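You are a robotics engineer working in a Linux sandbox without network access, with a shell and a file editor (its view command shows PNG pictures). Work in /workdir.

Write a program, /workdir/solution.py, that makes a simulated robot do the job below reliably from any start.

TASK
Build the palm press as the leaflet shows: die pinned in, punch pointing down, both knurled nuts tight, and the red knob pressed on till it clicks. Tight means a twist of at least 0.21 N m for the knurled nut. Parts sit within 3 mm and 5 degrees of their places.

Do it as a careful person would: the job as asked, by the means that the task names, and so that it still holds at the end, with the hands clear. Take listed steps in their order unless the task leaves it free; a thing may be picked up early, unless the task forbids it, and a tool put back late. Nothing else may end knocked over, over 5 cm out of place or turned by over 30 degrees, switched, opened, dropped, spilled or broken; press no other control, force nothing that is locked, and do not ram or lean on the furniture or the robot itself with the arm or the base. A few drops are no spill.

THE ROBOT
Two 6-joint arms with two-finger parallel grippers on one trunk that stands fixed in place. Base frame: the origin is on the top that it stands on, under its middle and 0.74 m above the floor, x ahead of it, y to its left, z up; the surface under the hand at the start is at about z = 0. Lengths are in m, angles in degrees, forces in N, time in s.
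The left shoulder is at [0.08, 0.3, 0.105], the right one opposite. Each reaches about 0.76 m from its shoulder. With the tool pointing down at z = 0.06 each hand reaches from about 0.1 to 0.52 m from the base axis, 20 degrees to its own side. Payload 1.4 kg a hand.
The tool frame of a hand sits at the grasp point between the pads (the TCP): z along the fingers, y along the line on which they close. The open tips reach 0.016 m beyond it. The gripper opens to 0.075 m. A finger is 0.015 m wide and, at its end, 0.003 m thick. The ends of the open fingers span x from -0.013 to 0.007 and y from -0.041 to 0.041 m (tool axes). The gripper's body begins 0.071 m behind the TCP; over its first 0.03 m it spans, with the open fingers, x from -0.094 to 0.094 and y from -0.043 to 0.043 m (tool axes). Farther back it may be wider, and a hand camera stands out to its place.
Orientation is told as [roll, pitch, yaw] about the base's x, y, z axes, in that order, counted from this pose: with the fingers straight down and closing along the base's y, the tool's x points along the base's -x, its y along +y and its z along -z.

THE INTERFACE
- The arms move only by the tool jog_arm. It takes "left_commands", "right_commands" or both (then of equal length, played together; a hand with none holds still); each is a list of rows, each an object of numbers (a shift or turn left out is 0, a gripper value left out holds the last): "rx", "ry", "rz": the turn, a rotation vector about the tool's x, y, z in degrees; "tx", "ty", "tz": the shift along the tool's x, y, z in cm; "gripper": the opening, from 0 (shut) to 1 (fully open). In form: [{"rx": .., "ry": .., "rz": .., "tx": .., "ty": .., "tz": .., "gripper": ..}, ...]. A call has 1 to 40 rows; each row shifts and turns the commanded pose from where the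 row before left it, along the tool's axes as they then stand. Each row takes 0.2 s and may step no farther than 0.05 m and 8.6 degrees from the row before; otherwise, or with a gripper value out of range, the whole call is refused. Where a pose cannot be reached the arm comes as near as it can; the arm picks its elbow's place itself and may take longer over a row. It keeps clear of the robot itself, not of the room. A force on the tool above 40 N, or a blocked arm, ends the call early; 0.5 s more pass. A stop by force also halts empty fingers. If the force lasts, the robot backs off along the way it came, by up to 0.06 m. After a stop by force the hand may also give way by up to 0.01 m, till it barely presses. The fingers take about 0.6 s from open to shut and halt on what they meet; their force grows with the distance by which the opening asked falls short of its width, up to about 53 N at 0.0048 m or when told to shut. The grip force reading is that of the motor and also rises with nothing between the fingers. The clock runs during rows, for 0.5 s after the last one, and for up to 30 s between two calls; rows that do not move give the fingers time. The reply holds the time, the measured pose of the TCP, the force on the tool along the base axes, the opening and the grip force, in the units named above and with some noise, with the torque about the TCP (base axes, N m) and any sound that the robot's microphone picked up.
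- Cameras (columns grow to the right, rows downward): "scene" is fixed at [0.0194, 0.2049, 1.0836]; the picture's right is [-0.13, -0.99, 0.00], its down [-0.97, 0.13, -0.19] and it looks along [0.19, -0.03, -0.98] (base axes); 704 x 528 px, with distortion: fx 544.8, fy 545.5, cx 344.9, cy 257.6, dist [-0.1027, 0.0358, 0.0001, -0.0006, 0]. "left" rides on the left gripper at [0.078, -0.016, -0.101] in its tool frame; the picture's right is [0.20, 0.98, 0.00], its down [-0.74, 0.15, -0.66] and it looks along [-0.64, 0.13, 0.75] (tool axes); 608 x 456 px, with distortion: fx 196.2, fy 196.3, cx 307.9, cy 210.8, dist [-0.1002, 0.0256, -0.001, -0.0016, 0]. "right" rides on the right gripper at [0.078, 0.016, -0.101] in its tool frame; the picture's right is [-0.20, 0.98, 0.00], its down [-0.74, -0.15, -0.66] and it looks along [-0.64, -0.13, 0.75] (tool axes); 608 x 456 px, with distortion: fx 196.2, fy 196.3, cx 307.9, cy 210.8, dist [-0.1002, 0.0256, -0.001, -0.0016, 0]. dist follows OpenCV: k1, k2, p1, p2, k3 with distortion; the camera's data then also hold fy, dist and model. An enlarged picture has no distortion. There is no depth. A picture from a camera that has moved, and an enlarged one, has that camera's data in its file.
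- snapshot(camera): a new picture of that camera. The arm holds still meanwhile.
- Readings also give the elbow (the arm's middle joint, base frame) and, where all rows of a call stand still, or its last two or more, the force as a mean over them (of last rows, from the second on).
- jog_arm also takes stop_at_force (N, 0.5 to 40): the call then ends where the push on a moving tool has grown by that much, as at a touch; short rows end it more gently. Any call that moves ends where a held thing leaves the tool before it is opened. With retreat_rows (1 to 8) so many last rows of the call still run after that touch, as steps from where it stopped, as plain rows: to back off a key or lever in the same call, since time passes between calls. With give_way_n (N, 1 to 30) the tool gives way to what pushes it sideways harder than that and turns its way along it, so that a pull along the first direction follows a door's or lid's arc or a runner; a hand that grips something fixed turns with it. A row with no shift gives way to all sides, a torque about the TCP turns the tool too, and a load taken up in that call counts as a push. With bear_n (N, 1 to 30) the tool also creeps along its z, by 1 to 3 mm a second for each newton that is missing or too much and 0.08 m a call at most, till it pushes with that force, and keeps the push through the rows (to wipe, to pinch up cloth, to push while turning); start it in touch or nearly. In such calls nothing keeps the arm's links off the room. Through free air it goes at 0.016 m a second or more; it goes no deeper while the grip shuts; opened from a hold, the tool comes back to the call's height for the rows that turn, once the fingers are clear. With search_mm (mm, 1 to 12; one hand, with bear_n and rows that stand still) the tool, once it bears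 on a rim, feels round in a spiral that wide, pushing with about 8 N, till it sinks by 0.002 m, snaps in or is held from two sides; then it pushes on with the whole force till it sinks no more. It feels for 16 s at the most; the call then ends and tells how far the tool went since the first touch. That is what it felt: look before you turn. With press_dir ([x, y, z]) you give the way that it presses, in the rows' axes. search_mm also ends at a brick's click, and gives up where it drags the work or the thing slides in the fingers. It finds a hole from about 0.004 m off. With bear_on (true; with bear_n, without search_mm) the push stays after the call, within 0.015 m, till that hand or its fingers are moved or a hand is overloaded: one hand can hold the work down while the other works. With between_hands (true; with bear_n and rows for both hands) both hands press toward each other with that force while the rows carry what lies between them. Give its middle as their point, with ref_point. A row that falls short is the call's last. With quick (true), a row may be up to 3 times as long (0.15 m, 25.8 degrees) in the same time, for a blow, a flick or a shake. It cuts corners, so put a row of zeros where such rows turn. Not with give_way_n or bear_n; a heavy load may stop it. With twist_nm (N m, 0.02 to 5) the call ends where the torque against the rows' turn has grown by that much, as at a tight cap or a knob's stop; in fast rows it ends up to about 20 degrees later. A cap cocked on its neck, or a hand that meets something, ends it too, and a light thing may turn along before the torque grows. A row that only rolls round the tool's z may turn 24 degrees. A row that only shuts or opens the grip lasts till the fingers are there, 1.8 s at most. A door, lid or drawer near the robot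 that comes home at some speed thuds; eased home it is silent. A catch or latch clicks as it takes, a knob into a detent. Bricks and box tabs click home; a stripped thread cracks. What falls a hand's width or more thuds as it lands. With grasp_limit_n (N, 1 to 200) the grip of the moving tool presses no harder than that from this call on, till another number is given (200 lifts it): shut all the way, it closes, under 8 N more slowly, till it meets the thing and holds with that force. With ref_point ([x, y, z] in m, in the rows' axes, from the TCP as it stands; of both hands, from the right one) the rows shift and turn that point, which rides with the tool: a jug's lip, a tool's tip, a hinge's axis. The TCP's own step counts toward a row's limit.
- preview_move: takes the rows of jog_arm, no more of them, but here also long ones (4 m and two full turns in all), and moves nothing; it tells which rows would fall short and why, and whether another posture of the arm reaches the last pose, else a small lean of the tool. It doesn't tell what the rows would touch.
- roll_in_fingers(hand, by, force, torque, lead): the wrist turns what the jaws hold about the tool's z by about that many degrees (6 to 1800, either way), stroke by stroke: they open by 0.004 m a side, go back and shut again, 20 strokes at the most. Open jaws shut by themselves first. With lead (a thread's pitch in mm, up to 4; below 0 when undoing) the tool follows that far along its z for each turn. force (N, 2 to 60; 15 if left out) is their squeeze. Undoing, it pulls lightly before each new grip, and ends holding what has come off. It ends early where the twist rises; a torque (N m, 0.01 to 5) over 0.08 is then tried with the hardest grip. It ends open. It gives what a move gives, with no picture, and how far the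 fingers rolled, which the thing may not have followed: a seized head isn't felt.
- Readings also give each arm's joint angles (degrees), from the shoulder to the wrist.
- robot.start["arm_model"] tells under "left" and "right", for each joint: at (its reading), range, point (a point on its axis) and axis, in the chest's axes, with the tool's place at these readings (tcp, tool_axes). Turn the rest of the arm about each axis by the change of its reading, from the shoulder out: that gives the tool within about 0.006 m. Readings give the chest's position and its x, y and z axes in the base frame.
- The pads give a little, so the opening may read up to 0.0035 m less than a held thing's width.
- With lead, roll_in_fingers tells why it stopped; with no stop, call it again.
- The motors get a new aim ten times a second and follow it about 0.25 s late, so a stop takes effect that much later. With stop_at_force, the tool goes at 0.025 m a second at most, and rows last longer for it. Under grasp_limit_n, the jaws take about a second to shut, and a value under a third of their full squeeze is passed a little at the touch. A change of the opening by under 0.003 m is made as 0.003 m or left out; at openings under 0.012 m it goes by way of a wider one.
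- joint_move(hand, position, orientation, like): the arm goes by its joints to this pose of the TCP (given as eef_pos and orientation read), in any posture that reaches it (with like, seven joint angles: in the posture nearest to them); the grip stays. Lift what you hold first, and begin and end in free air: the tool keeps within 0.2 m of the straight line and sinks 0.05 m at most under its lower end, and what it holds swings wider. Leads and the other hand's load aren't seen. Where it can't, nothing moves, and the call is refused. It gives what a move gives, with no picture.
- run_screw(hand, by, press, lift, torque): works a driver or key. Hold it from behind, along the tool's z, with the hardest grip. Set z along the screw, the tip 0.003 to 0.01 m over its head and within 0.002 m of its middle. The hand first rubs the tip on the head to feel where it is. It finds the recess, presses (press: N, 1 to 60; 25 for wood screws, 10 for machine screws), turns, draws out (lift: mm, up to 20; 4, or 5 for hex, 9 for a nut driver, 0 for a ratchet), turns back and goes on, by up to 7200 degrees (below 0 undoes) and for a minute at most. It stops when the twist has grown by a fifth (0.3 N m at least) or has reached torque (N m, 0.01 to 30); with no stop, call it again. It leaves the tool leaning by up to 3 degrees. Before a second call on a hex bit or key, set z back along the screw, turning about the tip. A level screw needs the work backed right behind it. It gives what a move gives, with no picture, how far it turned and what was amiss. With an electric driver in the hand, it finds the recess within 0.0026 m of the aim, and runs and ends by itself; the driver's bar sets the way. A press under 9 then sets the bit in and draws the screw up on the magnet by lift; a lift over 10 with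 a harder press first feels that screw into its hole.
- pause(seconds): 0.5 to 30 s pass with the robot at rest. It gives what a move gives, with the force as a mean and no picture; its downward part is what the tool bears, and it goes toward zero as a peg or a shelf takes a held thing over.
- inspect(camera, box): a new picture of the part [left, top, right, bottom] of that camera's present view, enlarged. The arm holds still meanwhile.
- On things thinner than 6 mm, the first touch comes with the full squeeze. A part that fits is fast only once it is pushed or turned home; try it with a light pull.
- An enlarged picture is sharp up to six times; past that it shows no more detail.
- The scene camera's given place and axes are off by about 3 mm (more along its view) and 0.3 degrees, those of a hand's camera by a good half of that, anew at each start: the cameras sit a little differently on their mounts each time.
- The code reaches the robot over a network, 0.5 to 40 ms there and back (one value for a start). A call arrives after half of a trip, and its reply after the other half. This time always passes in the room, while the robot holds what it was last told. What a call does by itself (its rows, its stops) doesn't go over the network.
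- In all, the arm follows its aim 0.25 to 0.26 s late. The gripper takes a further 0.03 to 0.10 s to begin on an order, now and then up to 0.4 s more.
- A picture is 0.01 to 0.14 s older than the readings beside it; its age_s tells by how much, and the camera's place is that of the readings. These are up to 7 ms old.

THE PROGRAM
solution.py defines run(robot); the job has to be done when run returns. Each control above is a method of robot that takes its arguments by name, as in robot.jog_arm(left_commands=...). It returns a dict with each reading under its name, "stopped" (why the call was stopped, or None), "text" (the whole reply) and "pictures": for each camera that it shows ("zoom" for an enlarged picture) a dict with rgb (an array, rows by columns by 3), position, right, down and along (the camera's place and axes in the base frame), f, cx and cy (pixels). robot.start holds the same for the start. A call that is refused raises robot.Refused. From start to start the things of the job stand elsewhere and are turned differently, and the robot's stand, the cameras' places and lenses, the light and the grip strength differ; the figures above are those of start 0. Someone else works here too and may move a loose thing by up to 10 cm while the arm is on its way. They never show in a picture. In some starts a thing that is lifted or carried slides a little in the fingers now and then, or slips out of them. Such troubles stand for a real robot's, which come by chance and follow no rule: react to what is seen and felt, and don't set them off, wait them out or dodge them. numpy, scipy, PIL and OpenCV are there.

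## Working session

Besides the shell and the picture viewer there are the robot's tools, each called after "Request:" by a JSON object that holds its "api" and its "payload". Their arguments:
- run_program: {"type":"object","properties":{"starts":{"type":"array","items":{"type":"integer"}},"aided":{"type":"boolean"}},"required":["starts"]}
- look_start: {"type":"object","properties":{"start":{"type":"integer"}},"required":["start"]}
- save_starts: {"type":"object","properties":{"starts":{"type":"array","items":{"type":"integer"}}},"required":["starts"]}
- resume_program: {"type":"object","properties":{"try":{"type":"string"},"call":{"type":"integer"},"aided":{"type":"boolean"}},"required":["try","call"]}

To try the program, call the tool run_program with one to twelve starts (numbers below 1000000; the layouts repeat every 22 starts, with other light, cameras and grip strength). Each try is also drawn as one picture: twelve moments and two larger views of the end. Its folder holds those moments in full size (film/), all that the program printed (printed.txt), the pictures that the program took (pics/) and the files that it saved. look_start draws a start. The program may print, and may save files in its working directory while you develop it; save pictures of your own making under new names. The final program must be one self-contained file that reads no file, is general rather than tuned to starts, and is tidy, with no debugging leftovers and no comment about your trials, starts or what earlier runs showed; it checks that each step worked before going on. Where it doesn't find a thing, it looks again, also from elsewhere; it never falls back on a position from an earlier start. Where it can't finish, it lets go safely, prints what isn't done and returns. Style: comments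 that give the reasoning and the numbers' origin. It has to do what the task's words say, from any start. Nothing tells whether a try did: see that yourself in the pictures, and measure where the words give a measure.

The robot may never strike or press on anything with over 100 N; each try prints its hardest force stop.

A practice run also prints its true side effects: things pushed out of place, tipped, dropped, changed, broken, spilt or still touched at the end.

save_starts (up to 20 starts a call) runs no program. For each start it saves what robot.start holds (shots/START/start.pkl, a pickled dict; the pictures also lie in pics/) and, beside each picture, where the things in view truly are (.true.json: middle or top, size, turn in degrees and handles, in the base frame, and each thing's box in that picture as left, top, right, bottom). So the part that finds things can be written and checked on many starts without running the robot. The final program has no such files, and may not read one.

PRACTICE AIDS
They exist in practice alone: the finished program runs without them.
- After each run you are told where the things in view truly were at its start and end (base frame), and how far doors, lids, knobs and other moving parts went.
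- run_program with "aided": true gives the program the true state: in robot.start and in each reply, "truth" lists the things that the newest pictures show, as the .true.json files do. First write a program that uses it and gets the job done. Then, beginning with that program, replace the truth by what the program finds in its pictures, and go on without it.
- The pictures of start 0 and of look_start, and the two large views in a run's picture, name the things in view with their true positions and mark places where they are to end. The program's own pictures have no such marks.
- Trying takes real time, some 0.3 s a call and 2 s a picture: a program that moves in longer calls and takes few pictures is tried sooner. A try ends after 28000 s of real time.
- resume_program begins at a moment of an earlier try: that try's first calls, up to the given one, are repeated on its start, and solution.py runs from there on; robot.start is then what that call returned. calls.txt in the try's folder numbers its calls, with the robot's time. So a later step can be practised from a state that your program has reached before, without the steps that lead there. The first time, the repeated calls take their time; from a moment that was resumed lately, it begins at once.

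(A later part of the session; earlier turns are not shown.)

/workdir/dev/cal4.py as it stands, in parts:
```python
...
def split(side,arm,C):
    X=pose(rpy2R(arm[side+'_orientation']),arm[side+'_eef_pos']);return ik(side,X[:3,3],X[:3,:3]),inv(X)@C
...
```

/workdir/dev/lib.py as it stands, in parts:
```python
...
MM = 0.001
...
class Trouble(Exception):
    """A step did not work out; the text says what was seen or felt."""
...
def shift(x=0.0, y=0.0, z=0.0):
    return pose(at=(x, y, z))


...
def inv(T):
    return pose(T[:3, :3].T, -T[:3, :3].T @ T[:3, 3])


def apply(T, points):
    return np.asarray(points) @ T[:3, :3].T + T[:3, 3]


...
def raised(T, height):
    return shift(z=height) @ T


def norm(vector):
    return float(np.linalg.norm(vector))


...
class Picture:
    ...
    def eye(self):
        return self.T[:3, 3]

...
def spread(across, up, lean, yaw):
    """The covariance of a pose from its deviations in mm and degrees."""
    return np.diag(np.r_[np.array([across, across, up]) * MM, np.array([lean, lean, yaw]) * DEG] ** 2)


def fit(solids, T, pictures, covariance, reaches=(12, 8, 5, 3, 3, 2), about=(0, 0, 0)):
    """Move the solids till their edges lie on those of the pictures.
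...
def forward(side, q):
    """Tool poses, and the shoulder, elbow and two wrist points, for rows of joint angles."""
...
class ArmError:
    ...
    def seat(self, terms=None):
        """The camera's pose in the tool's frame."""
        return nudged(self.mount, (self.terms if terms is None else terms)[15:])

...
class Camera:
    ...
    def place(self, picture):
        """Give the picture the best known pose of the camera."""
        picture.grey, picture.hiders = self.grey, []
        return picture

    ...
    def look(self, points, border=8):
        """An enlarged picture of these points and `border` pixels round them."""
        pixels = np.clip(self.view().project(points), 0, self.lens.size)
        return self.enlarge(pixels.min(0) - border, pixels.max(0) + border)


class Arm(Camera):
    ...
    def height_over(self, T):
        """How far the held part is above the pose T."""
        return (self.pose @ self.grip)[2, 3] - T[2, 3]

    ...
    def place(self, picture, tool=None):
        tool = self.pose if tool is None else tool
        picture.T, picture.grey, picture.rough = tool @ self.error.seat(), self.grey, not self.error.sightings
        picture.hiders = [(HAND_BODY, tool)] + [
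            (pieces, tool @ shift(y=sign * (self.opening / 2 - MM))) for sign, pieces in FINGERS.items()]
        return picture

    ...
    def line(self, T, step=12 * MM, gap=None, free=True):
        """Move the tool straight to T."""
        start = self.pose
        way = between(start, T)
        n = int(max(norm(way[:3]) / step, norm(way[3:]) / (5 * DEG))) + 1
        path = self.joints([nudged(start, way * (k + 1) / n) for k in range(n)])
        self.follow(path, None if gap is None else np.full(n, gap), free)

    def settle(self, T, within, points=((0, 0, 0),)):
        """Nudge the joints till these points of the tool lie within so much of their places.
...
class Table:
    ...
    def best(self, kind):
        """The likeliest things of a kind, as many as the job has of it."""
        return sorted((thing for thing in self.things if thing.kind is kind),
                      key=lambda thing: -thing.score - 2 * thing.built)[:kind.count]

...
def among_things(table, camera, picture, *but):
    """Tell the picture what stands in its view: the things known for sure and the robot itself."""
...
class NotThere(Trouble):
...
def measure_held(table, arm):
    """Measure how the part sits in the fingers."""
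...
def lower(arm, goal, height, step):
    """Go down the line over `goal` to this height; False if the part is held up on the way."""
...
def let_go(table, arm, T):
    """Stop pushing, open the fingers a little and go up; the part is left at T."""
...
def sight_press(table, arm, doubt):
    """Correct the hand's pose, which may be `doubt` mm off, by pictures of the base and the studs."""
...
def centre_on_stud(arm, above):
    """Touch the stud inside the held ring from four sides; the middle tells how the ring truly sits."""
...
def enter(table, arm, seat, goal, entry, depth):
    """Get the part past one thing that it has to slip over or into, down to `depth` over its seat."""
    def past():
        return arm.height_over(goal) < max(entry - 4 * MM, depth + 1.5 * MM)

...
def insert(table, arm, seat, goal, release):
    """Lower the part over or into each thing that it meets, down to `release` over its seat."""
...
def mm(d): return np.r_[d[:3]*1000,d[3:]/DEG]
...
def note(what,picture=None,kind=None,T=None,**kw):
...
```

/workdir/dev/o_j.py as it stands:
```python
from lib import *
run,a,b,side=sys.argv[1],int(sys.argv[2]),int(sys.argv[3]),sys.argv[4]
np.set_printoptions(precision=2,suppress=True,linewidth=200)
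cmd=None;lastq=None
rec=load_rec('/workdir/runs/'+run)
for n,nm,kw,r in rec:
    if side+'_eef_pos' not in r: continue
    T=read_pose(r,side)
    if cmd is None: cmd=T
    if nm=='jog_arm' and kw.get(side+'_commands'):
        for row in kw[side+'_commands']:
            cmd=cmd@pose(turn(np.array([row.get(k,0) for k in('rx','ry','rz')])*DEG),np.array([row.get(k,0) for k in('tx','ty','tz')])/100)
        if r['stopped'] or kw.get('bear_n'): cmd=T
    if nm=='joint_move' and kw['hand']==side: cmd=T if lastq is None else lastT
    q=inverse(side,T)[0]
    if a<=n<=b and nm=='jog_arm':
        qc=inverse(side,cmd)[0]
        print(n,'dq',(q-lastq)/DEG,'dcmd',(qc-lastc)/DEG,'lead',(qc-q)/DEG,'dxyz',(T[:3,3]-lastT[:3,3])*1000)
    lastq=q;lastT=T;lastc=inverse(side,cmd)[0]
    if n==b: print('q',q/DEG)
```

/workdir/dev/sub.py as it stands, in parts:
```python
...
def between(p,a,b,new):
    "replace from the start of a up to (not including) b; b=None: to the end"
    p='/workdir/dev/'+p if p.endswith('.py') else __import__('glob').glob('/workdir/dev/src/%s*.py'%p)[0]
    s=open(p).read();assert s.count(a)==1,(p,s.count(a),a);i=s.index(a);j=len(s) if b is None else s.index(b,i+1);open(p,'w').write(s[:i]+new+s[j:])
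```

```bash
cd /workdir/dev; python3 o_j.py 036_start130 199 232 right; sed -n 1,60p src/40_arm.py
```

```text
199 dq [-0.29  0.62 -0.18 -0.15 -0.12  0.01] dcmd [-0.5   0.49 -0.99 -0.09 -0.68  0.  ] lead [-0.1   0.39 -0.48 -0.37 -0.02  0.36] dxyz [ 1.9  1.  -2.5]
200 dq [ 0.   -0.03  3.24 -3.21  0.    0.  ] dcmd [ 0.   -0.85  4.2  -3.48 -0.05  0.  ] lead [-0.1  -0.42  0.48 -0.65 -0.07  0.36] dxyz [  0.    0.  -14.1]
201 dq [ 0.09  0.03  3.42 -3.42  0.04  0.09] dcmd [ 0.   -0.    3.43 -3.46 -0.04  0.04] lead [-0.19 -0.45  0.5  -0.69 -0.15  0.31] dxyz [ -0.7  -0.4 -15.2]
202 dq [-0.08  0.04  3.34 -3.67 -0.23  0.19] dcmd [-0.    1.    3.12 -3.47 -0.08  0.  ] lead [-0.11  0.5   0.28 -0.48 -0.    0.12] dxyz [ -0.3   0.  -14.6]
203 dq [ 0.17  0.89  2.72 -3.41  0.1  -0.15] dcmd [ 0.27  0.75  2.58 -3.09  0.46 -0.35] lead [-0.01  0.36  0.14 -0.15  0.36 -0.09] dxyz [ -0.4   0.8 -16.2]
204 dq [-0.06  0.03  2.02 -2.03  0.02  0.04] dcmd [-0.08  0.38  1.95 -2.28  0.05  0.  ] lead [-0.04  0.72  0.07 -0.4   0.4  -0.13] dxyz [-0.3 -1.9 -8.8]
207 dq [-0.07  0.58  0.34 -1.    0.07 -0.  ] dcmd [-0.06  0.24  0.52 -1.07  0.    0.  ] lead [-0.02  0.38  0.25 -0.47  0.33 -0.13] dxyz [ 1.3  1.6 -4.1]
208 dq [-0.09 -0.01  0.24 -0.09 -0.15 -0.03] dcmd [ 0.   -1.03  0.18 -0.07 -0.36  0.  ] lead [ 0.07 -0.64  0.19 -0.45  0.12 -0.09] dxyz [-0.2 -0.9 -1.2]
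209 dq [ 0.24 -0.33  0.16 -0.3   0.22 -0.11] dcmd [ 0.16 -0.33 -0.7  -0.    0.26  0.  ] lead [-0.02 -0.65 -0.67 -0.14  0.16  0.01] dxyz [-0.5  0.9  1.5]
210 dq [-0.04  0.1   0.47 -0.56  0.02  0.23] dcmd [-0.15  1.08  1.32 -0.75 -0.25  0.4 ] lead [-0.13  0.33  0.18 -0.34 -0.11  0.18] dxyz [ 0.1 -0.2 -2.5]
211 dq [-0.11 -0.    0.36 -0.78 -0.04 -0.05] dcmd [-0.07  0.3   0.56 -0.76 -0.19 -0.38] lead [-0.08  0.63  0.37 -0.33 -0.26 -0.16] dxyz [ 1.   0.9 -1.1]
212 dq [ 0.14 -0.07 -0.61  1.42 -0.04 -0.  ] dcmd [ 0.   -1.17 -2.16  2.63 -0.15 -0.06] lead [-0.22 -0.47 -1.18  0.88 -0.38 -0.21] dxyz [-1.8 -2.   2.1]
215 dq [-0.12 -0.01 -0.42  0.25 -0.08  0.01] dcmd [ 0.   -0.16 -0.26 -0.    0.    0.  ] lead [-0.1  -0.63 -1.02  0.63 -0.3  -0.23] dxyz [0.9 0.9 2. ]
216 dq [ 0.13 -0.09  0.14 -0.56 -0.01 -0.13] dcmd [ 0.33 -0.16  1.09 -0.98  0.7   0.  ] lead [ 0.1  -0.69 -0.07  0.21  0.4  -0.09] dxyz [-0.1  1.8  0.4]
217 dq [ 0.07 -0.31  0.42  0.06  0.05  0.12] dcmd [ 0.   -0.07  0.    0.6   0.07  0.46] lead [ 0.03 -0.45 -0.49  0.76  0.42  0.25] dxyz [-1.1 -1.9 -0.5]
218 dq [ 0.07  0.17 -0.32  0.71  0.22  0.32] dcmd [-0.16  0.91 -0.75  0.27  0.    0.  ] lead [-0.21  0.3  -0.91  0.32  0.19 -0.06] dxyz [-0.4 -1.1  0.1]
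219 dq [-0.16  0.13 -0.22  0.02 -0.11 -0.08] dcmd [-0.15  0.08 -0.08 -0.76 -0.33 -0.55] lead [-0.2   0.25 -0.76 -0.45 -0.03 -0.53] dxyz [1.  0.6 0.4]
220 dq [ 0.07 -0.07  0.06 -0.44 -0.09 -0.17] dcmd [ 0.   -0.62  0.58 -0.45 -0.1  -0.26] lead [-0.27 -0.3  -0.24 -0.46 -0.04 -0.63] dxyz [0.  1.6 0.5]
221 dq [-0.19 -0.02  0.05 -0.11  0.06 -0.19] dcmd [-0.06 -0.    0.09 -0.    0.   -0.09] lead [-0.13 -0.28 -0.21 -0.35 -0.1  -0.53] dxyz [ 1.4 -0.5  0. ]
222 dq [ 0.14  0.1  -0.07  0.19 -0.06  0.01] dcmd [ 0.37  0.54  0.    0.69 -0.08  0.69] lead [ 0.1   0.16 -0.14  0.14 -0.13  0.15] dxyz [-1.1  0.  -0.4]
223 dq [ 0.12 -0.07  0.13 -0.47 -0.03 -0.02] dcmd [ 0.    0.21  0.77 -1.26  0.    0.1 ] lead [-0.02  0.45  0.5  -0.66 -0.1   0.26] dxyz [-0.3  1.5  0.2]
224 dq [-0.21 -0.   -0.36  0.86 -0.03  0.06] dcmd [-0.17 -0.96 -2.12  2.24  0.    0.1 ] lead [ 0.02 -0.51 -1.25  0.73 -0.07  0.3 ] dxyz [ 0.5 -2.   1. ]
227 dq [-0.03  0.04 -0.04 -0.78  0.    0.09] dcmd [-0.17 -0.    1.33 -1.59 -0.05  0.  ] lead [-0.12 -0.55  0.11 -0.09 -0.12  0.21] dxyz [1.3 3.1 0.8]
228 dq [-0.1  -0.09  0.47 -0.06 -0.09 -0.08] dcmd [-0.07 -0.07  0.44  0.54 -0.05 -0.55] lead [-0.09 -0.53  0.08  0.52 -0.08 -0.27] dxyz [-0.4 -2.2 -2. ]
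229 dq [-0.02 -0.15  0.3  -0.04 -0.02 -0.07] dcmd [0.   0.   0.   0.21 0.   0.  ] lead [-0.07 -0.37 -0.22  0.77 -0.06 -0.2 ] dxyz [-0.4 -1.3 -0.7]
230 dq [0.25 0.01 0.02 0.23 0.17 0.03] dcmd [ 0.23  0.77 -0.88  0.25  0.45  0.33] lead [-0.09  0.39 -1.12  0.79  0.22  0.11] dxyz [-1.3 -0.5 -0.3]
231 dq [-0.19  0.09 -0.41  0.15 -0.06  0.04] dcmd [-0.2   0.17 -0.35 -0.   -0.26  0.05] lead [-0.1   0.46 -1.05  0.64  0.03  0.11] dxyz [1.4 1.  1.5]
232 dq [ 0.01  0.09  0.11 -0.81  0.04 -0.  ] dcmd [ 0.    0.26  1.36 -1.59  0.    0.  ] lead [-0.11  0.63  0.2  -0.14 -0.01  0.11] dxyz [ 1.   2.5 -0.2]
q [ 69.32   5.56 112.59  37.73 107.71  34.9 ]

# ---------------------------------------------------------------- the arms
# Link lengths and joint ranges are those of robot.start["arm_model"], taken to the posture with
# the upper arm upright and the fingers down. Its third joint is fixed and is left out here.

ARM_BASE = {"left": np.array([0.06, 0.3, 0.105]), "right": np.array([0.06, -0.3, 0.105])}
MIRROR = {"left": 1.0, "right": -1.0}
SHOULDER_OUT, UPPER_ARM, FOREARM, WRIST_DROP = 0.02, 0.264, np.array([0.245, 0.0, 0.06]), 0.074
WRIST_TO_TCP = np.array([0.044, 0.0, 0.1663])
JOINT_LOW = np.array([-148, -88, 24, -88, 2, -118]) * DEG      # the elbow is straight at 14 degrees
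JOINT_HIGH = np.array([173, 118, 175, 88, 178, 118]) * DEG
STIFFNESS = np.array([80, 80, 80, 5, 5, 5])     # N m per radian, measured by pressing on the table
FULL_GAP = 0.075


def rotations(axis, angles):
    """One rotation matrix about x, y or z (axis 0, 1, 2) for each angle."""
    b, c = (axis + 1) % 3, (axis + 2) % 3
    R = np.zeros((len(angles), 3, 3))
    R[:, axis, axis] = 1
    R[:, b, b] = R[:, c, c] = np.cos(angles)
    R[:, c, b] = np.sin(angles)
    R[:, b, c] = -R[:, c, b]
    return R


def forward(side, q):
    """Tool poses, and the shoulder, elbow and two wrist points, for rows of joint angles."""
    q, s = np.atleast_2d(q), MIRROR[side]
    swing = rotations(2, -s * q[:, 0])
    pitch = np.cumsum(q[:, 1:4] - [0, np.pi / 2, np.pi / 2], axis=1)
    upper, fore, wrist = (swing @ rotations(1, pitch[:, k]) for k in range(3))
    links = [swing[:, :, 0] * SHOULDER_OUT, upper[:, :, 2] * UPPER_ARM, fore @ FOREARM,
             -wrist[:, :, 2] * WRIST_DROP]
    joints = ARM_BASE[side] + np.cumsum(np.stack(links, axis=1), axis=1)
    T = np.tile(np.eye(4), (len(q), 1, 1))
    T[:, :3, :3] = (wrist @ rotations(0, s * (q[:, 4] - np.pi / 2))
                    @ rotations(2, s * q[:, 5]) @ FINGERS_DOWN)
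    T[:, :3, 3] = joints[:, 3] + T[:, :3, :3] @ WRIST_TO_TCP
    return T, joints


def inverse(side, T):
    """Joint angles (elbow up) for tool poses; the arm is stretched out where it is too short."""
    T, s = np.reshape(T, (-1, 4, 4)), MIRROR[side]
    wrist = T[:, :3, 3] - T[:, :3, :3] @ WRIST_TO_TCP - ARM_BASE[side]
    swing = np.arctan2(wrist[:, 1], wrist[:, 0])
    M = rotations(2, -swing) @ T[:, :3, :3] @ FINGERS_DOWN
    pitch = np.arctan2(M[:, 0, 2], M[:, 2, 2])
    sway, roll = -np.arcsin(np.clip(M[:, 1, 2], -1, 1)), np.arctan2(M[:, 1, 0], M[:, 1, 1])
    out = np.hypot(wrist[:, 0], wrist[:, 1]) - SHOULDER_OUT + WRIST_DROP * np.sin(pitch)
    up = wrist[:, 2] + WRIST_DROP * np.cos(pitch)
    span = np.hypot(out, up)
    cosine = (UPPER_ARM ** 2 + span ** 2 - FOREARM @ FOREARM) / (2 * UPPER_ARM * span)
    upper = np.arctan2(out, up) - np.arccos(np.clip(cosine, -1, 1))
    fore = (np.arctan2(FOREARM[2], FOREARM[0])
            - np.arctan2(up - UPPER_ARM * np.cos(upper), out - UPPER_ARM * np.sin(upper)))
    return np.c_[-s * swing, upper, fore - upper + np.pi / 2, pitch - fore + np.pi / 2,
                 s * sway + np.pi / 2, s * roll]
```

```bash
cd /workdir/dev; cat > o_nut.py <<'EOF'
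import glob,re,numpy as np
for f in sorted(glob.glob('/workdir/runs/03[3-6]_start*/log.txt')):
    L=open(f).read().split('\n')
    for i,l in enumerate(L):
        if ' on stud ' in l:
            g=lambda s:np.array(re.search(r'off=\[(.*?)\]',s).group(1).split(),float)
            prev=g(L[i-1]);
            if 'stroke' not in L[i+1]: continue
            s1=g(L[i+1]); s2=g(L[i+2]) if 'stroke' in L[i+2] else s1*np.nan
            print(f.split('/')[3][-8:],l.split('by=')[1],'xy %.1f'%np.hypot(*prev[:2]),'| s1 xy %.1f z %.1f yaw %d'%(np.hypot(*s1[:2]),s1[2],s1[5]),'| s2 xy %.1f z %.1f'%(np.hypot(*s2[:2]),s2[2]))
EOF
python3 o_nut.py | awk '{printf "%s   ", $0; if(NR%2==0) print ""}'
```

```text
start100 7.2mm xy 1.4 | s1 xy 0.8 z 6.8 yaw -112 | s2 xy 1.3 z 3.3   start100 6.9mm xy 1.1 | s1 xy 0.6 z 6.7 yaw -107 | s2 xy 1.7 z 1.1   
start103 6.3mm xy 1.0 | s1 xy 1.6 z 6.2 yaw -113 | s2 xy 0.4 z 2.6   start103 6.9mm xy 0.5 | s1 xy 0.8 z 6.6 yaw -95 | s2 xy 0.5 z 3.5   
start104 6.8mm xy 0.7 | s1 xy 0.8 z 6.7 yaw -119 | s2 xy 0.8 z 4.9   start104 6.9mm xy 0.7 | s1 xy 0.6 z 6.5 yaw -106 | s2 xy 0.9 z 2.4   
start106 6.0mm xy 0.5 | s1 xy 0.8 z 5.8 yaw -119 | s2 xy 1.2 z 1.3   start106 6.5mm xy 0.9 | s1 xy 2.4 z 6.3 yaw -101 | s2 xy 4.3 z 7.6   
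start107 6.5mm xy 0.8 | s1 xy 0.6 z 6.2 yaw -118 | s2 xy 1.8 z 6.0   start107 6.7mm xy 0.8 | s1 xy 0.8 z 6.7 yaw -112 | s2 xy 0.6 z 5.3   
start108 6.3mm xy 0.4 | s1 xy 0.2 z 6.1 yaw -101 | s2 xy 2.7 z 1.4   start108 6.7mm xy 1.3 | s1 xy 0.5 z 6.7 yaw -107 | s2 xy 2.5 z 4.2   
start109 6.5mm xy 0.6 | s1 xy 0.3 z 6.3 yaw -101 | s2 xy 1.0 z 4.2   start109 6.5mm xy 1.1 | s1 xy 1.2 z 6.1 yaw -107 | s2 xy 2.4 z 4.2   
_start45 6.8mm xy 1.1 | s1 xy 2.3 z 6.4 yaw -100 | s2 xy 3.0 z 3.5   _start45 6.1mm xy 0.5 | s1 xy 0.8 z 5.5 yaw -131 | s2 xy 0.4 z 1.9   
_start72 6.6mm xy 0.8 | s1 xy 2.5 z 6.1 yaw -100 | s2 xy 2.6 z 1.6   _start72 6.5mm xy 1.0 | s1 xy 0.7 z 7.0 yaw -100 | s2 xy 4.3 z 7.1   
_start73 6.6mm xy 1.2 | s1 xy 0.4 z 6.6 yaw -95 | s2 xy 3.2 z 4.4   _start73 6.7mm xy 0.4 | s1 xy 1.7 z 6.0 yaw -131 | s2 xy 3.1 z 3.6   
_start83 5.7mm xy 1.6 | s1 xy 1.3 z 6.3 yaw -94 | s2 xy 1.4 z 7.0   _start83 6.5mm xy 1.3 | s1 xy 1.7 z 6.0 yaw -107 | s2 xy 2.0 z 3.3   
start110 6.6mm xy 0.6 | s1 xy 0.4 z 6.5 yaw -119 | s2 xy 1.8 z 2.4   start110 7.2mm xy 0.4 | s1 xy 1.5 z 7.0 yaw -94 | s2 xy 2.2 z 3.0   
start111 7.7mm xy 0.8 | s1 xy 0.1 z 7.7 yaw -101 | s2 xy 3.4 z 7.8   start111 0.3mm xy 0.7 | s1 xy 0.8 z 1.4 yaw -96 | s2 xy 0.8 z 3.1   
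start111 1.4mm xy 0.2 | s1 xy 0.3 z 2.2 yaw -95 | s2 xy nan z nan   start112 6.5mm xy 0.9 | s1 xy 0.5 z 6.3 yaw -118 | s2 xy 2.2 z 1.9   
start112 6.4mm xy 1.7 | s1 xy 1.5 z 6.7 yaw -106 | s2 xy 3.1 z 6.2   start113 6.4mm xy 0.5 | s1 xy 0.3 z 6.2 yaw -107 | s2 xy 0.8 z 3.9   
start114 6.5mm xy 1.1 | s1 xy 0.4 z 6.5 yaw -125 | s2 xy 1.1 z 3.5   start114 6.9mm xy 0.5 | s1 xy 0.7 z 6.6 yaw -143 | s2 xy 1.5 z 1.0   
start115 6.8mm xy 0.5 | s1 xy 0.3 z 7.0 yaw -95 | s2 xy 1.0 z 4.9   start115 6.8mm xy 1.1 | s1 xy 0.6 z 6.3 yaw -125 | s2 xy 0.8 z 3.8   
start118 6.7mm xy 0.7 | s1 xy 1.0 z 6.9 yaw -101 | s2 xy 0.8 z 5.7   start118 6.5mm xy 0.3 | s1 xy 0.3 z 6.3 yaw -118 | s2 xy 1.2 z 5.7   
start119 6.9mm xy 1.1 | s1 xy 1.3 z 6.5 yaw -95 | s2 xy 2.6 z 4.5   start119 6.4mm xy 1.6 | s1 xy 0.7 z 6.4 yaw -112 | s2 xy 2.1 z 4.6   
start120 5.9mm xy 0.9 | s1 xy 1.0 z 5.9 yaw -107 | s2 xy 1.0 z 4.5   start120 6.9mm xy 0.8 | s1 xy 0.9 z 6.6 yaw -130 | s2 xy 1.0 z 3.8   
start121 7.3mm xy 1.3 | s1 xy 2.1 z 7.3 yaw -95 | s2 xy 3.6 z 4.3   start121 6.9mm xy 0.8 | s1 xy 1.0 z 6.2 yaw -125 | s2 xy 2.1 z 4.8   
start123 6.8mm xy 1.0 | s1 xy 0.6 z 6.3 yaw -107 | s2 xy 3.3 z 2.8   start123 7.0mm xy 1.1 | s1 xy 0.8 z 6.2 yaw -125 | s2 xy 1.5 z 2.1   
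start124 6.9mm xy 0.2 | s1 xy 0.8 z 6.9 yaw -101 | s2 xy 0.4 z 3.1   start124 6.5mm xy 1.2 | s1 xy 1.9 z 5.7 yaw -119 | s2 xy 3.0 z 2.4   
start111 7.0mm xy 0.4 | s1 xy 0.9 z 6.6 yaw -100 | s2 xy 4.4 z 4.0   start111 7.2mm xy 0.5 | s1 xy 0.1 z 6.8 yaw -131 | s2 xy 3.3 z 2.3   
start113 7.1mm xy 0.7 | s1 xy 0.3 z 7.3 yaw -107 | s2 xy 0.9 z 3.3   start113 7.6mm xy 0.4 | s1 xy 1.1 z 7.4 yaw -118 | s2 xy 1.2 z 5.0   
start118 7.6mm xy 0.3 | s1 xy 0.4 z 7.3 yaw -95 | s2 xy 0.8 z 4.5   start118 6.8mm xy 0.6 | s1 xy 0.4 z 7.0 yaw -118 | s2 xy 1.5 z 4.7   
start124 7.4mm xy 0.4 | s1 xy 0.1 z 7.0 yaw -100 | s2 xy 2.7 z 3.0   start124 7.1mm xy 0.1 | s1 xy 0.5 z 6.6 yaw -119 | s2 xy 1.4 z 5.0   
start125 6.9mm xy 0.4 | s1 xy 0.3 z 6.2 yaw -113 | s2 xy 1.2 z 2.3   start125 7.6mm xy 0.1 | s1 xy 1.3 z 7.6 yaw -95 | s2 xy 0.5 z 4.6   
start126 7.7mm xy 0.6 | s1 xy 1.6 z 7.2 yaw -119 | s2 xy 2.3 z 4.9   start126 7.5mm xy 0.6 | s1 xy 0.7 z 7.0 yaw -107 | s2 xy 3.4 z 2.7   
start127 7.6mm xy 0.7 | s1 xy 1.4 z 7.6 yaw -106 | s2 xy 1.7 z 4.9   start127 7.8mm xy 1.1 | s1 xy 1.0 z 7.3 yaw -107 | s2 xy 1.0 z 2.1   
start128 7.7mm xy 1.4 | s1 xy 0.7 z 7.0 yaw -113 | s2 xy 3.9 z 3.9   start128 8.1mm xy 1.6 | s1 xy 2.7 z 8.4 yaw -107 | s2 xy nan z nan   
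start128 7.3mm xy 1.3 | s1 xy 1.9 z 7.2 yaw -101 | s2 xy 1.9 z 4.7   start129 7.6mm xy 0.3 | s1 xy 1.4 z 7.3 yaw -118 | s2 xy 0.9 z 4.3   
start129 7.4mm xy 0.6 | s1 xy 0.5 z 6.8 yaw -124 | s2 xy 1.7 z 2.6   start130 7.2mm xy 0.2 | s1 xy 1.1 z 7.2 yaw -94 | s2 xy 1.5 z 4.8   
start130 7.4mm xy 1.4 | s1 xy 2.3 z 7.2 yaw -106 | s2 xy 1.0 z 3.7   start131 7.3mm xy 0.7 | s1 xy 0.4 z 6.9 yaw -101 | s2 xy 2.5 z 2.9   
start131 7.5mm xy 0.1 | s1 xy 0.2 z 7.2 yaw -101 | s2 xy 4.4 z 5.5   
```

```bash
cd /workdir/dev; cat src/30_pictures.py; grep -n "def spread" -A8 src/*.py; grep -n "def among_things" -A12 src/*.py; grep -n "def locate_camera" -A25 src/*.py; grep -n "\.push" src/*.py | cut -c1-120
```

```text
# ---------------------------------------------------------------- measuring in pictures

class Picture:
    """A picture, its lens, and the camera's pose T (x to the right, y down, z along the view)."""

    def __init__(self, data):
        self.rgb = data["rgb"]
        self.size = np.array(self.rgb.shape[1::-1])
        u, _, v = np.linalg.svd(np.array([data["right"], data["down"], data["along"]]).T)
        self.T = self.read = pose(u @ v, data["position"])
        self.focal = np.array([data["f"], data.get("fy", data["f"])])
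        self.centre = np.array([data["cx"], data["cy"]])
        self.dist = np.array(data["dist"][:4]) if "dist" in data else np.zeros(4)
        self.smooth = cv2.GaussianBlur(self.rgb.astype(np.float32), (0, 0), 1.0)
        self.hiders = []    # (solids, pose) of whatever is known to stand in the view
        self.rough = False  # whether T may be several degrees off

    @property
    def eye(self):
        return self.T[:3, 3]

    def project(self, points):
        local = apply(inv(self.T), points)
        x, y = (local[..., k] / np.maximum(local[..., 2], 1e-3) for k in (0, 1))
        k1, k2, p1, p2 = self.dist
        r2 = np.minimum(x * x + y * y, 9.0)
        k = 1 + k1 * r2 + k2 * r2 * r2
        return np.stack([x * k + 2 * p1 * x * y + p2 * (r2 + 2 * x * x),
                         y * k + p1 * (r2 + 2 * y * y) + 2 * p2 * x * y], -1) * self.focal + self.centre

    def rays(self, pixels):
        flat = (np.reshape(pixels, (-1, 1, 2)) - self.centre) / self.focal
        flat = cv2.undistortPoints(flat, np.eye(3), self.dist)[:, 0]
        return np.c_[flat, np.ones(len(flat))] @ self.T[:3, :3].T

    def on_level(self, pixels, z):
        """Where the pixels' rays meet the level z; far away if they never do."""
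        rays = self.rays(pixels)
        return self.eye + rays * (z - self.eye[2]) / np.minimum(rays[:, 2:], -1e-3)

    def shows(self, points, border=3):
        """Which points lie inside the frame and behind nothing known."""
        pixels = self.project(points)
        shown = ((pixels > border) & (pixels < self.size - 1 - border)).all(1)
        shown &= (points - self.eye) @ self.T[:3, 2] > 0.01
        for solids, T in self.hiders:
            shown &= ~hidden(solids, T, self.eye, points)
        return shown


@functools.cache
def ball_round(*solids):
    """The middle of a ball that holds the solids, and its radius squared."""
    corners = np.vstack([solid.corners for solid in solids])
    return corners.mean(0), 1.05 * ((corners - corners.mean(0)) ** 2).sum(1).max()


def hidden(solids, T, eye, points):
    # Only rays that pass through the ball round the solids need a closer test.
    middle, square = ball_round(*solids)
    way, rays = apply(T, middle) - eye, points - eye
    hid = (rays @ way) ** 2 > (way @ way - square) * np.einsum("ij,ij->i", rays, rays)
    if hid.any():
        back = inv(T)
        eye, points = apply(back, eye), apply(back, points[hid])
        hid[hid] = np.any([solid.hides(eye, points) for solid in solids], axis=0)
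    return hid


def outline(solids, T, picture, spacing=4, only=None):
    """Points every few pixels along the edges in view (or `only` some solids'), their pixels and normals."""
    eye = apply(inv(T), picture.eye)
    drawn = [solid.outline(eye, spacing * norm(eye - solid.corners.mean(0)) / picture.focal[0])
             for solid in only or solids if solid.edges]
    points = apply(T, np.vstack([p for p, _ in drawn]))
    along = np.vstack([t for _, t in drawn]) @ T[:3, :3].T
    shown = picture.shows(points) & ~hidden(solids, T, picture.eye, points)
    points, along = points[shown], along[shown]
    pixels = picture.project(points)
    run = picture.project(points + 0.1 * MM * along) - pixels
    run /= np.linalg.norm(run, axis=1, keepdims=True) + 1e-12
    return points, pixels, np.c_[-run[:, 1], run[:, 0]]


def find_edges(picture, pixels, normals, reach):
    """Along each normal: how far off the likeliest change of colour lies, and how sharp it is."""
    steps = np.arange(-reach - 1, reach + 1.01, 0.5)
    across = (pixels[:, None] + steps[:, None] * normals[:, None]).astype(np.float32)
    aside = (normals[:, None, ::-1] * [1, -1]).astype(np.float32)
    colour = sum(cv2.remap(picture.smooth, across + np.float32(k) * aside, None, cv2.INTER_CUBIC,
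                           borderMode=cv2.BORDER_REPLICATE) for k in (-1.5, 0, 1.5)) / 3
    slope, steps = np.linalg.norm(colour[:, 2:] - colour[:, :-2], axis=2), steps[1:-1]
    before, here, after = slope[:, :-2], slope[:, 1:-1], slope[:, 2:]
    nearness = np.exp(-0.5 * (steps[1:-1] / (0.7 * reach)) ** 2)
    merit = np.where((here >= before) & (here > after), np.sqrt(here) * nearness, 0)
    best = np.arange(len(merit)), merit.argmax(1)
    a, b, c = before[best], here[best], after[best]
    offset = steps[1:-1][best[1]] + 0.25 * (a - c) / np.minimum(a - 2 * b + c, -1e-6)
    return offset, np.where(merit[best] > 0, b, 0)


def evidence(solids, T, picture):
    """How far the edges found beat chance (0.4), summed over the solids as standard scores.

    So a pose that explains more of the picture wins, and small telling features have their say.
    """
    total = 0.0
    for solid in solids:
        _, pixels, normals = outline(solids, T, picture, only=[solid]) if solid.edges else ((), (), ())
        if len(pixels):
            offset, sharp = find_edges(picture, pixels, normals, 3)
            total += (np.mean((np.abs(offset) < 1.5) & (sharp > 3)) - 0.4) * np.sqrt(len(pixels))
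    return total


def spread(across, up, lean, yaw):
    """The covariance of a pose from its deviations in mm and degrees."""
    return np.diag(np.r_[np.array([across, across, up]) * MM, np.array([lean, lean, yaw]) * DEG] ** 2)


def fit(solids, T, pictures, covariance, reaches=(12, 8, 5, 3, 3, 2), about=(0, 0, 0)):
    """Move the solids till their edges lie on those of the pictures.

    The search narrows through `reaches` (pixels), and the pose is held to T by `covariance`,
    which counts from the point `about` of the solids' frame. Returns the pose, the share of
    edge points that agree within a pixel, and the new covariance.
    """
    start, prior, agreement = T @ pose(at=about), np.linalg.inv(covariance), 0.0
    now, information = start, prior
    for reach in reaches:
        rows, offsets, sharpness = [], [], []
        for picture in pictures:
            points, pixels, normals = outline(solids, now @ pose(at=-np.array(about)), picture)
            if len(points):
                pull = np.stack([((picture.project(points + 1e-5 * axis) - pixels) * normals).sum(1)
                                 for axis in np.eye(3)], axis=1) / 1e-5
                rows.append(np.c_[pull, np.cross(points - now[:3, 3], pull)])
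                offset, sharp = find_edges(picture, pixels, normals, reach)
                offsets.append(offset)
                sharpness.append(sharp)
        if sum(map(len, rows)) < 10:
            return T, 0.0, covariance
        J, offset, sharp = np.vstack(rows), np.concatenate(offsets), np.concatenate(sharpness)
        step, gone = np.zeros(6), between(start, now)
        for scale in np.array([0.6, 0.4, 0.25, 0.25]) * reach:
            # Faint and stray edges count less. Neighbouring points err alike, so each one is
            # taken as good to 2 pixels only.
            weight = np.clip((sharp - 1.5) / 5, 0, 1) / (1 + ((offset - J @ step) / scale) ** 2) ** 2 / 4
            information = (J.T * weight) @ J + prior
            step = np.linalg.solve(information, (J.T * weight) @ offset - prior @ gone)
        now = nudged(now, step)
        agreement = np.mean((np.abs(offset - J @ step) < 1) & (sharp > 3))
    return now @ pose(at=-np.array(about)), agreement, np.linalg.inv(information)
src/30_pictures.py:118:def spread(across, up, lean, yaw):
src/30_pictures.py-119-    """The covariance of a pose from its deviations in mm and degrees."""
src/30_pictures.py-120-    return np.diag(np.r_[np.array([across, across, up]) * MM, np.array([lean, lean, yaw]) * DEG] ** 2)
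src/30_pictures.py-121-
src/30_pictures.py-122-
src/30_pictures.py-123-def fit(solids, T, pictures, covariance, reaches=(12, 8, 5, 3, 3, 2), about=(0, 0, 0)):
src/30_pictures.py-124-    """Move the solids till their edges lie on those of the pictures.
src/30_pictures.py-125-
src/30_pictures.py-126-    The search narrows through `reaches` (pixels), and the pose is held to T by `covariance`,
src/55_finding.py:12:def among_things(table, camera, picture, *but):
src/55_finding.py-13-    """Tell the picture what stands in its view: the things known for sure and the robot itself."""
src/55_finding.py-14-    things = [thing for thing in table.standing(*but) if thing.score > SURE] + MAST
src/55_finding.py-15-    for arm in table.arms:
src/55_finding.py-16-        things += table.bodies(arm)[:1] if arm is camera else table.bodies(arm, PARKED)
src/55_finding.py-17-        if arm.held and arm.held not in but:
src/55_finding.py-18-            things.append(Thing(arm.held.kind, arm.pose @ arm.grip))
src/55_finding.py-19-    picture.hiders = picture.hiders + [(thing.kind.solids, thing.T) for thing in things]
src/55_finding.py-20-    return picture
src/55_finding.py-21-
src/55_finding.py-22-
src/55_finding.py-23-def ways_to_lie(kind, rest):
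src/55_finding.py-24-    """This rest at each heading, 12 degrees apart, that looks different."""
src/60_survey.py:5:def locate_camera(table, pictures, starts, covariance, reaches):
src/60_survey.py-6-    """Fit the base from each start; returns the camera's true pose, the agreement and the covariance."""
src/60_survey.py-7-    picture = pictures[0]
src/60_survey.py-8-    seen, agreement, covariance = max(
src/60_survey.py-9-        (fit(BASE.solids, start, pictures, covariance, reaches, apply(inv(start), picture.eye))
src/60_survey.py-10-         for start in starts), key=lambda result: result[1])
src/60_survey.py-11-    camera = table.base.T @ inv(seen) @ picture.T
src/60_survey.py-12-    for each in pictures: note("base", each, BASE, seen, ag=agreement, moved=between(picture.T, camera))
src/60_survey.py-13-    return camera, agreement, covariance
src/60_survey.py-14-
src/60_survey.py-15-
src/60_survey.py-16-def learn_from_base(table, arm, loose):
src/60_survey.py-17-    """One sighting for the arm's error model; `loose` while the camera may be several degrees off."""
src/60_survey.py-18-    picture = arm.look(table.base.corners, 25 if loose else 10)
src/60_survey.py-19-    base = table.base.T
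src/60_survey.py-20-    starts = [base]
src/60_survey.py-21-    if loose:
src/60_survey.py-22-        clues = Clues(picture, base[:3, 3], 2.5 * MM)
src/60_survey.py-23-        for _ in range(2):
src/60_survey.py-24-            middle = picture.project(base[:3, 3])
src/60_survey.py-25-            old, new = picture.rays([middle, middle + clues.match(BASE, base, 20)[1]])
src/60_survey.py-26-            swing = turn(np.cross(old, new) / norm(old) / norm(new))
src/60_survey.py-27-            base = pose(swing, picture.eye - swing @ picture.eye) @ base
src/60_survey.py-28-        starts = [nudged(base, np.r_[0, 0, 0, new / norm(new) * roll * DEG]) for roll in (0, -4, 4)]
src/60_survey.py-29-    camera, agreement, covariance = locate_camera(
src/60_survey.py-30-        table, [picture], starts, spread(20, 20, 5, 5) if loose else spread(5, 5, 1.5, 1.5),
src/70_handling.py:396:        note("lower", aim=aim, off=between(raised(goal, aim), arm.pose @ arm.grip), force=arm.rep
src/70_handling.py:400:        if arm.height_over(goal) - aim > 0.7 * (now - aim) and arm.push > 6 * MM:
```

```bash
cd /workdir/dev; ls t_*.py; cat t_x.py; cat aid.py | head -120; cat build.py; ls ../runs/036_start125/st ../runs/036_start125 | head -40
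```

```text
t_cal.py
t_common.py
t_pv.py
t_seq.py
t_settle.py
t_views.py
t_x.py
_run=run
def run(robot):
    robot=NOTE['robot']=Rec(robot,limit=3200,calls=1800);NOTE['keep']=True;NOTE['log']=open('log.txt','w');t0=time.process_time()
    try: _run(robot)
    except (Exception,Watchdog) as e: print('CRASH',repr(e),traceback.format_exc()[-700:])
    print('cpu',round(time.process_time()-t0),'real',round(time.time()-robot.t0))
# ---- development helpers
import pickle,time,json,os,sys,traceback
np.set_printoptions(precision=2,suppress=True,linewidth=220)
NAMES={'brass die':DIE,'red die pin':PIN,'brass collar':COLLAR,'yellow press spring':SPRING,'white spacer':SPACER,'ram plate':RAM,'green crosshead':CROSSHEAD,'knurled nut':NUT,'push rod':ROD,'red palm knob':KNOB,'pin block':BLOCK,'wooden rest':REST,'leaflet':LEAFLET,'press base':BASE}
def from_truth(t):
    k=NAMES.get(t['name'])
    if k is None:
        k=SPOOL if 'spool' in t['name'] else ROLL if 'roll' in t['name'] or 'webbing' in t['name'] else None
        if k is None: return None
    yaw=t['yaw']*DEG+(0 if k in(BLOCK,REST) else np.pi/2);c=np.array(t['centre'])
    if k is LEAFLET: return Thing(k,shift(c[0],c[1])@spin(yaw)@shift(-.029)@k.rests[0])
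    return Thing(k,pose(rz(yaw),c-rz(yaw)@k.middle))
def true_things(reply): return [x for x in map(from_truth,reply['truth']) if x]
def drawn(pic,items,scale=1):
    im=cv2.resize(pic.rgb[...,::-1],None,fx=scale,fy=scale,interpolation=cv2.INTER_CUBIC)
    for solids,T in items:
        for u in outline(solids,T,pic,3)[1]: cv2.circle(im,tuple(np.round(((u+.5)*scale-.5)*16).astype(int)),8,(255,0,255),-1,cv2.LINE_AA,4)
    return im
def mm(d): return np.r_[d[:3]*1000,d[3:]/DEG]
class Watchdog(BaseException): pass
class Rec:
    """records all calls (without pixels: those are in pics/)"""
    def __init__(s,robot,limit=900,calls=1500):
        import signal
        def ring(*a): raise Watchdog('WATCHDOG alarm')
        try: signal.signal(signal.SIGALRM,ring);signal.alarm(limit+60)
        except Exception as e: print('no alarm',e)
        s.t0=time.time();s.limit=limit;s.calls=calls
        s.robot=robot;s.start=robot.start;s.Refused=robot.Refused;s.f=open('rec.pkl','wb');s.n=0;s.dump('start',{},robot.start)
    def dump(s,name,kw,r):
        r=dict(r)
        if 'pictures' in r: r['pictures']={c:{k:v for k,v in p.items() if k!='rgb'} for c,p in r['pictures'].items()}
        pickle.dump((s.n,name,kw,r),s.f);s.f.flush()
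    def __getattr__(s,name):
        def call(**kw):
            if time.time()-s.t0>s.limit or s.n>s.calls: raise Watchdog('WATCHDOG %d calls %d s'%(s.n,time.time()-s.t0))
            s.n+=1;r=getattr(s.robot,name)(**kw);s.dump(name,kw,r);return r
        return call
def load_rec(folder):
    f=open(folder+'/rec.pkl','rb');out=[]
    while True:
        try: out.append(pickle.load(f))
        except EOFError: break
    files=sorted((x for x in os.listdir(folder+'/pics') if x.endswith('.png') and not x.startswith('000_')),key=lambda x:int(x.split('_')[0]));k=0
    for n,name,kw,r in out:
        for c,p in (r.get('pictures') or {}).items():
            if n==0: p['file']=f'{folder}/pics/000_{c}.png'
            elif k<len(files): p['file']=f'{folder}/pics/{files[k]}';k+=1
    return out
def with_pixels(folder,e):
    r=dict(e[3])
    if r.get('pictures'): r['pictures']={c:dict(p,rgb=cv2.imread(p['file'])[...,::-1].copy()) for c,p in r['pictures'].items()}
    return r
class Replay:
    class Refused(Exception): pass
    class End(BaseException): pass
    def __init__(s,folder,until=None):
        s.folder=folder;s.log=load_rec(folder);s.start=with_pixels(folder,s.log[0]);s.n=0;s.until=until
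    def __getattr__(s,name):
        def call(**kw):
            s.n+=1
            if s.n>=len(s.log) or s.n==s.until or s.log[s.n][1]!=name: raise Replay.End(s.n)
            return with_pixels(s.folder,s.log[s.n])
        return call

NOTE=dict(n=0,robot=None,save=True)
def note(what,picture=None,kind=None,T=None,**kw):
    def f(v):
        if isinstance(v,np.ndarray): return str(mm(v) if v.shape==(6,) else v*1000)
        if isinstance(v,(float,np.floating)): return '%.1fmm'%(v*1000) if abs(v)<.2 and v!=0 else '%.2f'%v
        return str(v)
    n=NOTE['robot'].n if NOTE['robot'] else 0
    if picture is not None and NOTE['save']:
        NOTE['n']+=1;os.makedirs('n',exist_ok=True);im=drawn(picture,[(kind.solids,T)] if kind else [])
        cv2.imwrite('n/%03d_%s.jpg'%(NOTE['n'],what),im[::-1,::-1] if picture.rgb.shape[1]<700 else im);what+='#%d'%NOTE['n']
    print(n,what,kind.name if kind else '',*(k+'='+f(v) for k,v in kw.items()),flush=True,file=NOTE.get('log') or sys.stdout)

class _P(pickle.Pickler):
    def persistent_id(s,o):
        if o is NOTE['robot']: return 'robot'
        if isinstance(o,(Kind,list)) and any(v is o for v in (HAND_BODY,*LOOSE,BASE,LEAFLET,ARM_FOOT,ARM_LINK,WHOLE_HAND)) or (isinstance(o,type) and o.__name__ in globals() and globals()[o.__name__] is o and o.__module__==Thing.__module__):
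            for k,v in globals().items():
                if v is o: return k
class _U(pickle.Unpickler):
    def persistent_load(s,k): return NOTE['robot'] if k=='robot' else globals()[k]
def save_state(*x):
    n=NOTE['robot'].n;os.makedirs('st',exist_ok=True)
    for a in x[0].arms+[x[0].scene]: a.lens.hiders=[];a.lens.smooth=None;a.lens.rgb=a.lens.rgb[:1]
    for a in x[0].arms: a.reply={k:v for k,v in a.reply.items() if k!='pictures'}
    _P(open('st/%d.pkl'%n,'wb')).dump(x);note('state',x=x[1:])
def load_state(run,n):
    NOTE['robot'].n=n
    return _U(open('/workdir/runs/%s/st/%d.pkl'%(run,n),'rb')).load()

def keep_view(what,pic,kind,T):
    "saves a picture with its camera for fitting sizes later"
    os.makedirs('v',exist_ok=True);NOTE['v']=NOTE.get('v',0)+1
    d=dict(rgb=pic.rgb,right=pic.T[:3,0],down=pic.T[:3,1],along=pic.T[:3,2],position=pic.eye,f=pic.focal[0],fy=pic.focal[1],cx=pic.centre[0],cy=pic.centre[1])
    arm=NOTE['arm']
    pickle.dump(dict(what=what,pic=d,grey=pic.grey,kind=kind.name,T=T,tool=arm.pose,opening=arm.opening),open('v/%03d_%s_%s.pkl'%(NOTE['v'],what,kind.name.replace(' ','')),'wb'))
def load_views(pattern):
    import glob;out=[]
    for f in sorted(glob.glob(pattern)):
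        v=pickle.load(open(f,'rb'));p=v['pic']=Picture(v['pic']);p.grey=v['grey'];v['file']=f
        p.hiders=[(HAND_BODY,v['tool'])]+[(pieces,v['tool']@shift(y=sign*(v['opening']/2-MM))) for sign,pieces in FINGERS.items()];out.append(v)
    return out

def keep_patch(pic,paint,patch):
    "saves a picture with pose and hiders for tuning the search offline"
    if not NOTE.get('keep'): return
    os.makedirs('v',exist_ok=True);NOTE['v']=NOTE.get('v',0)+1
    import copy;p=copy.copy(pic);p.smooth=None
    if paint is not None and pic.dist.any(): p=None
    _P(open('v/%03d.pkl'%NOTE['v'],'wb')).dump((p,paint,patch))
def keep_held(pic,arm,T):
    if not NOTE.get('keep'): return
    os.makedirs('h',exist_ok=True);import copy;p=copy.copy(pic);p.smooth=None;p.rgb=None
    _P(open('h/%d.pkl'%NOTE['robot'].n,'wb')).dump((p,arm.held.kind,arm.held.T,T,arm.pose))
def keep_lying(pic,kind,T):
    if not NOTE.get('keep'): return
import glob,sys
src=''.join(open(f).read() for f in sorted(glob.glob('/workdir/dev/src/*.py')))
aid=open('/workdir/dev/aid.py').read()
open('/workdir/dev/lib.py','w').write(src+'\n\n'+aid)
if len(sys.argv)>1:
    extra='' if sys.argv[1]=='final' else '\n\n'+aid+'\n\n'+open(sys.argv[1]).read()
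    open('/workdir/solution.py','w').write(src.rstrip('\n')+'\n'+extra)
../runs/036_start125:
calls.txt
film
film.png
h
l
log.txt
n
pics
printed.txt
rec.pkl
solution.py
st
v

../runs/036_start125/st:
134.pkl
183.pkl
228.pkl
274.pkl
309.pkl
351.pkl
401.pkl
445.pkl
504.pkl
551.pkl
649.pkl
797.pkl
903.pkl
92.pkl
```

```bash
cd /workdir/dev; cat sub.py; cat > e19.py <<'EOF'
from sub import *
between('45','''    @property
    def push(self):''','''    def height_over(self, T):''','''    @property
    def push(self):
        """How far below the hand it is commanded, beyond sag and friction; it gives about 0.85 N a mm."""
        lead = self.lead - self.bias
        heights = forward(self.side, [self.q, self.q + lead - np.clip(lead, -self.slack, self.slack)])[0][:, 2, 3]
        return heights[0] - heights[1]

''')
between('70','''def lower(arm, goal, height, step):''','''def let_go(''','''def lower(arm, goal, height, step, patience=0):
    """Go down the line over `goal` to this height; False if the part is held up on the way.

    A part that is held up beside that line gets `patience` more nudges toward it.
    """
    stalls = 0
    for _ in range(30):
        now = arm.height_over(goal)
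        if now < height + 1.5 * MM:
            return True
        aim = max(height, now - (1.5 * MM if stalls else step))
        arm.line(raised(goal, aim) @ inv(arm.grip), 3 * MM, free=False)
        note("lower", aim=aim, off=between(raised(goal, aim), arm.pose @ arm.grip), force=arm.reply[arm.side + "_contact_force"], push=arm.push)
        astray = norm(between(goal, arm.pose @ arm.grip)[:2])
        if astray > 6 * MM:
            raise Trouble(f"the {arm.held.kind.name} is pushed {astray / MM:.0f} mm aside")
        stalls = stalls + 1 if arm.height_over(goal) - aim > 0.7 * (now - aim) and arm.push > 3 * MM else 0
        if stalls > patience * (astray > 0.7 * MM):
            break
    return False


''')
between('70','''def line_up(table''','''def centre_on_stud''','''def over_hole(table, arm, kind, hole, goal):
    """The goal, moved to where this hole of a built-in part is seen: that part has play in its place."""
    host = table.best(kind)[0]
    around = apply(host.T, hole) + 22 * MM * np.vstack([np.eye(3)[:2], -np.eye(3)[:2]])
    picture = among_things(table, arm, arm.look(around), host)
    T, agreement, _ = fit(kind.solids, host.T, [picture], spread(1.2, 0.4, 0.2, 1.2), (14, 10, 7, 5, 3, 3, 2),
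                          kind.middle)
    off = (apply(T, hole) - goal[:3, 3])[:2]
    note("hole", picture, kind, T, ag=agreement, off=off, moved=between(host.T, T))
    return shift(*off) @ goal if agreement > 0.4 and norm(off) < 3.5 * MM else goal


def line_up(table, arm, seat, goal, entry):
    """Look again, and bring the part's marks to 2.5 mm over what they have to enter. Returns the goal for that."""
    measure_held(table, arm)
    sight_press(table, arm, 0.6)
    if seat.through and entry == seat.entries[0]:
        goal = over_hole(table, arm, *seat.through, goal)
    above = raised(goal, entry + 2.5 * MM) @ inv(arm.grip)
    arm.line(above, 4 * MM)
    arm.settle(above, 0.5 * MM, apply(arm.grip, seat.marks))
    note("start", off=between(above, arm.pose))
    return goal


''')
between('70','''    # A ring that has the stud inside it cannot''','''def insert(''','''    # A ring that has the stud inside it cannot be far off, so it is tried without another look.
    on_stud, aim = seat.slides and entry < seat.entries[0], goal
    # The robot's own search takes a spring's giving way for the hole, and it tips the pin and the
    # rod in the fingers while nothing guides them. These are rather tried to either side along the
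    # pads, which is the way that the hand's camera measures worst.
    loose = seat.through and entry == seat.entries[0]
    for attempt, aside in enumerate(np.array([0, 0, 1, -1, 2, -2] if loose else [0, 1, -1, 2, -2]) * MM):
        if not on_stud:
            aim = line_up(table, arm, seat, goal, entry)
        elif attempt:
            centre_on_stud(arm, raised(goal, arm.height_over(goal)))
        if lower(arm, aim, depth, 4 * MM, 2) or past():
            return
        rim = max(arm.height_over(goal), entry)
''')
EOF
grep -n "def heading_of" -A6 src/10*.py; grep -n "def shift" -A4 src/10*.py
```

```text
def sub(p,a,b):
    p='/workdir/dev/'+p if p.endswith('.py') else __import__('glob').glob('/workdir/dev/src/%s*.py'%p)[0]
    s=open(p).read();assert s.count(a)==1,(p,s.count(a),a);open(p,'w').write(s.replace(a,b))
def between(p,a,b,new):
    "replace from the start of a up to (not including) b; b=None: to the end"
    p='/workdir/dev/'+p if p.endswith('.py') else __import__('glob').glob('/workdir/dev/src/%s*.py'%p)[0]
    s=open(p).read();assert s.count(a)==1,(p,s.count(a),a);i=s.index(a);j=len(s) if b is None else s.index(b,i+1);open(p,'w').write(s[:i]+new+s[j:])
109:def heading_of(T):
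110-    return np.arctan2(-T[0, 1], T[1, 1])
111-
112-
113-def tilt_of(T):
114-    return np.arctan2(-T[2, 0], -T[2, 2])
115-
30:def shift(x=0.0, y=0.0, z=0.0):
31-    return pose(at=(x, y, z))
32-
33-
34-def spin(angle):
```

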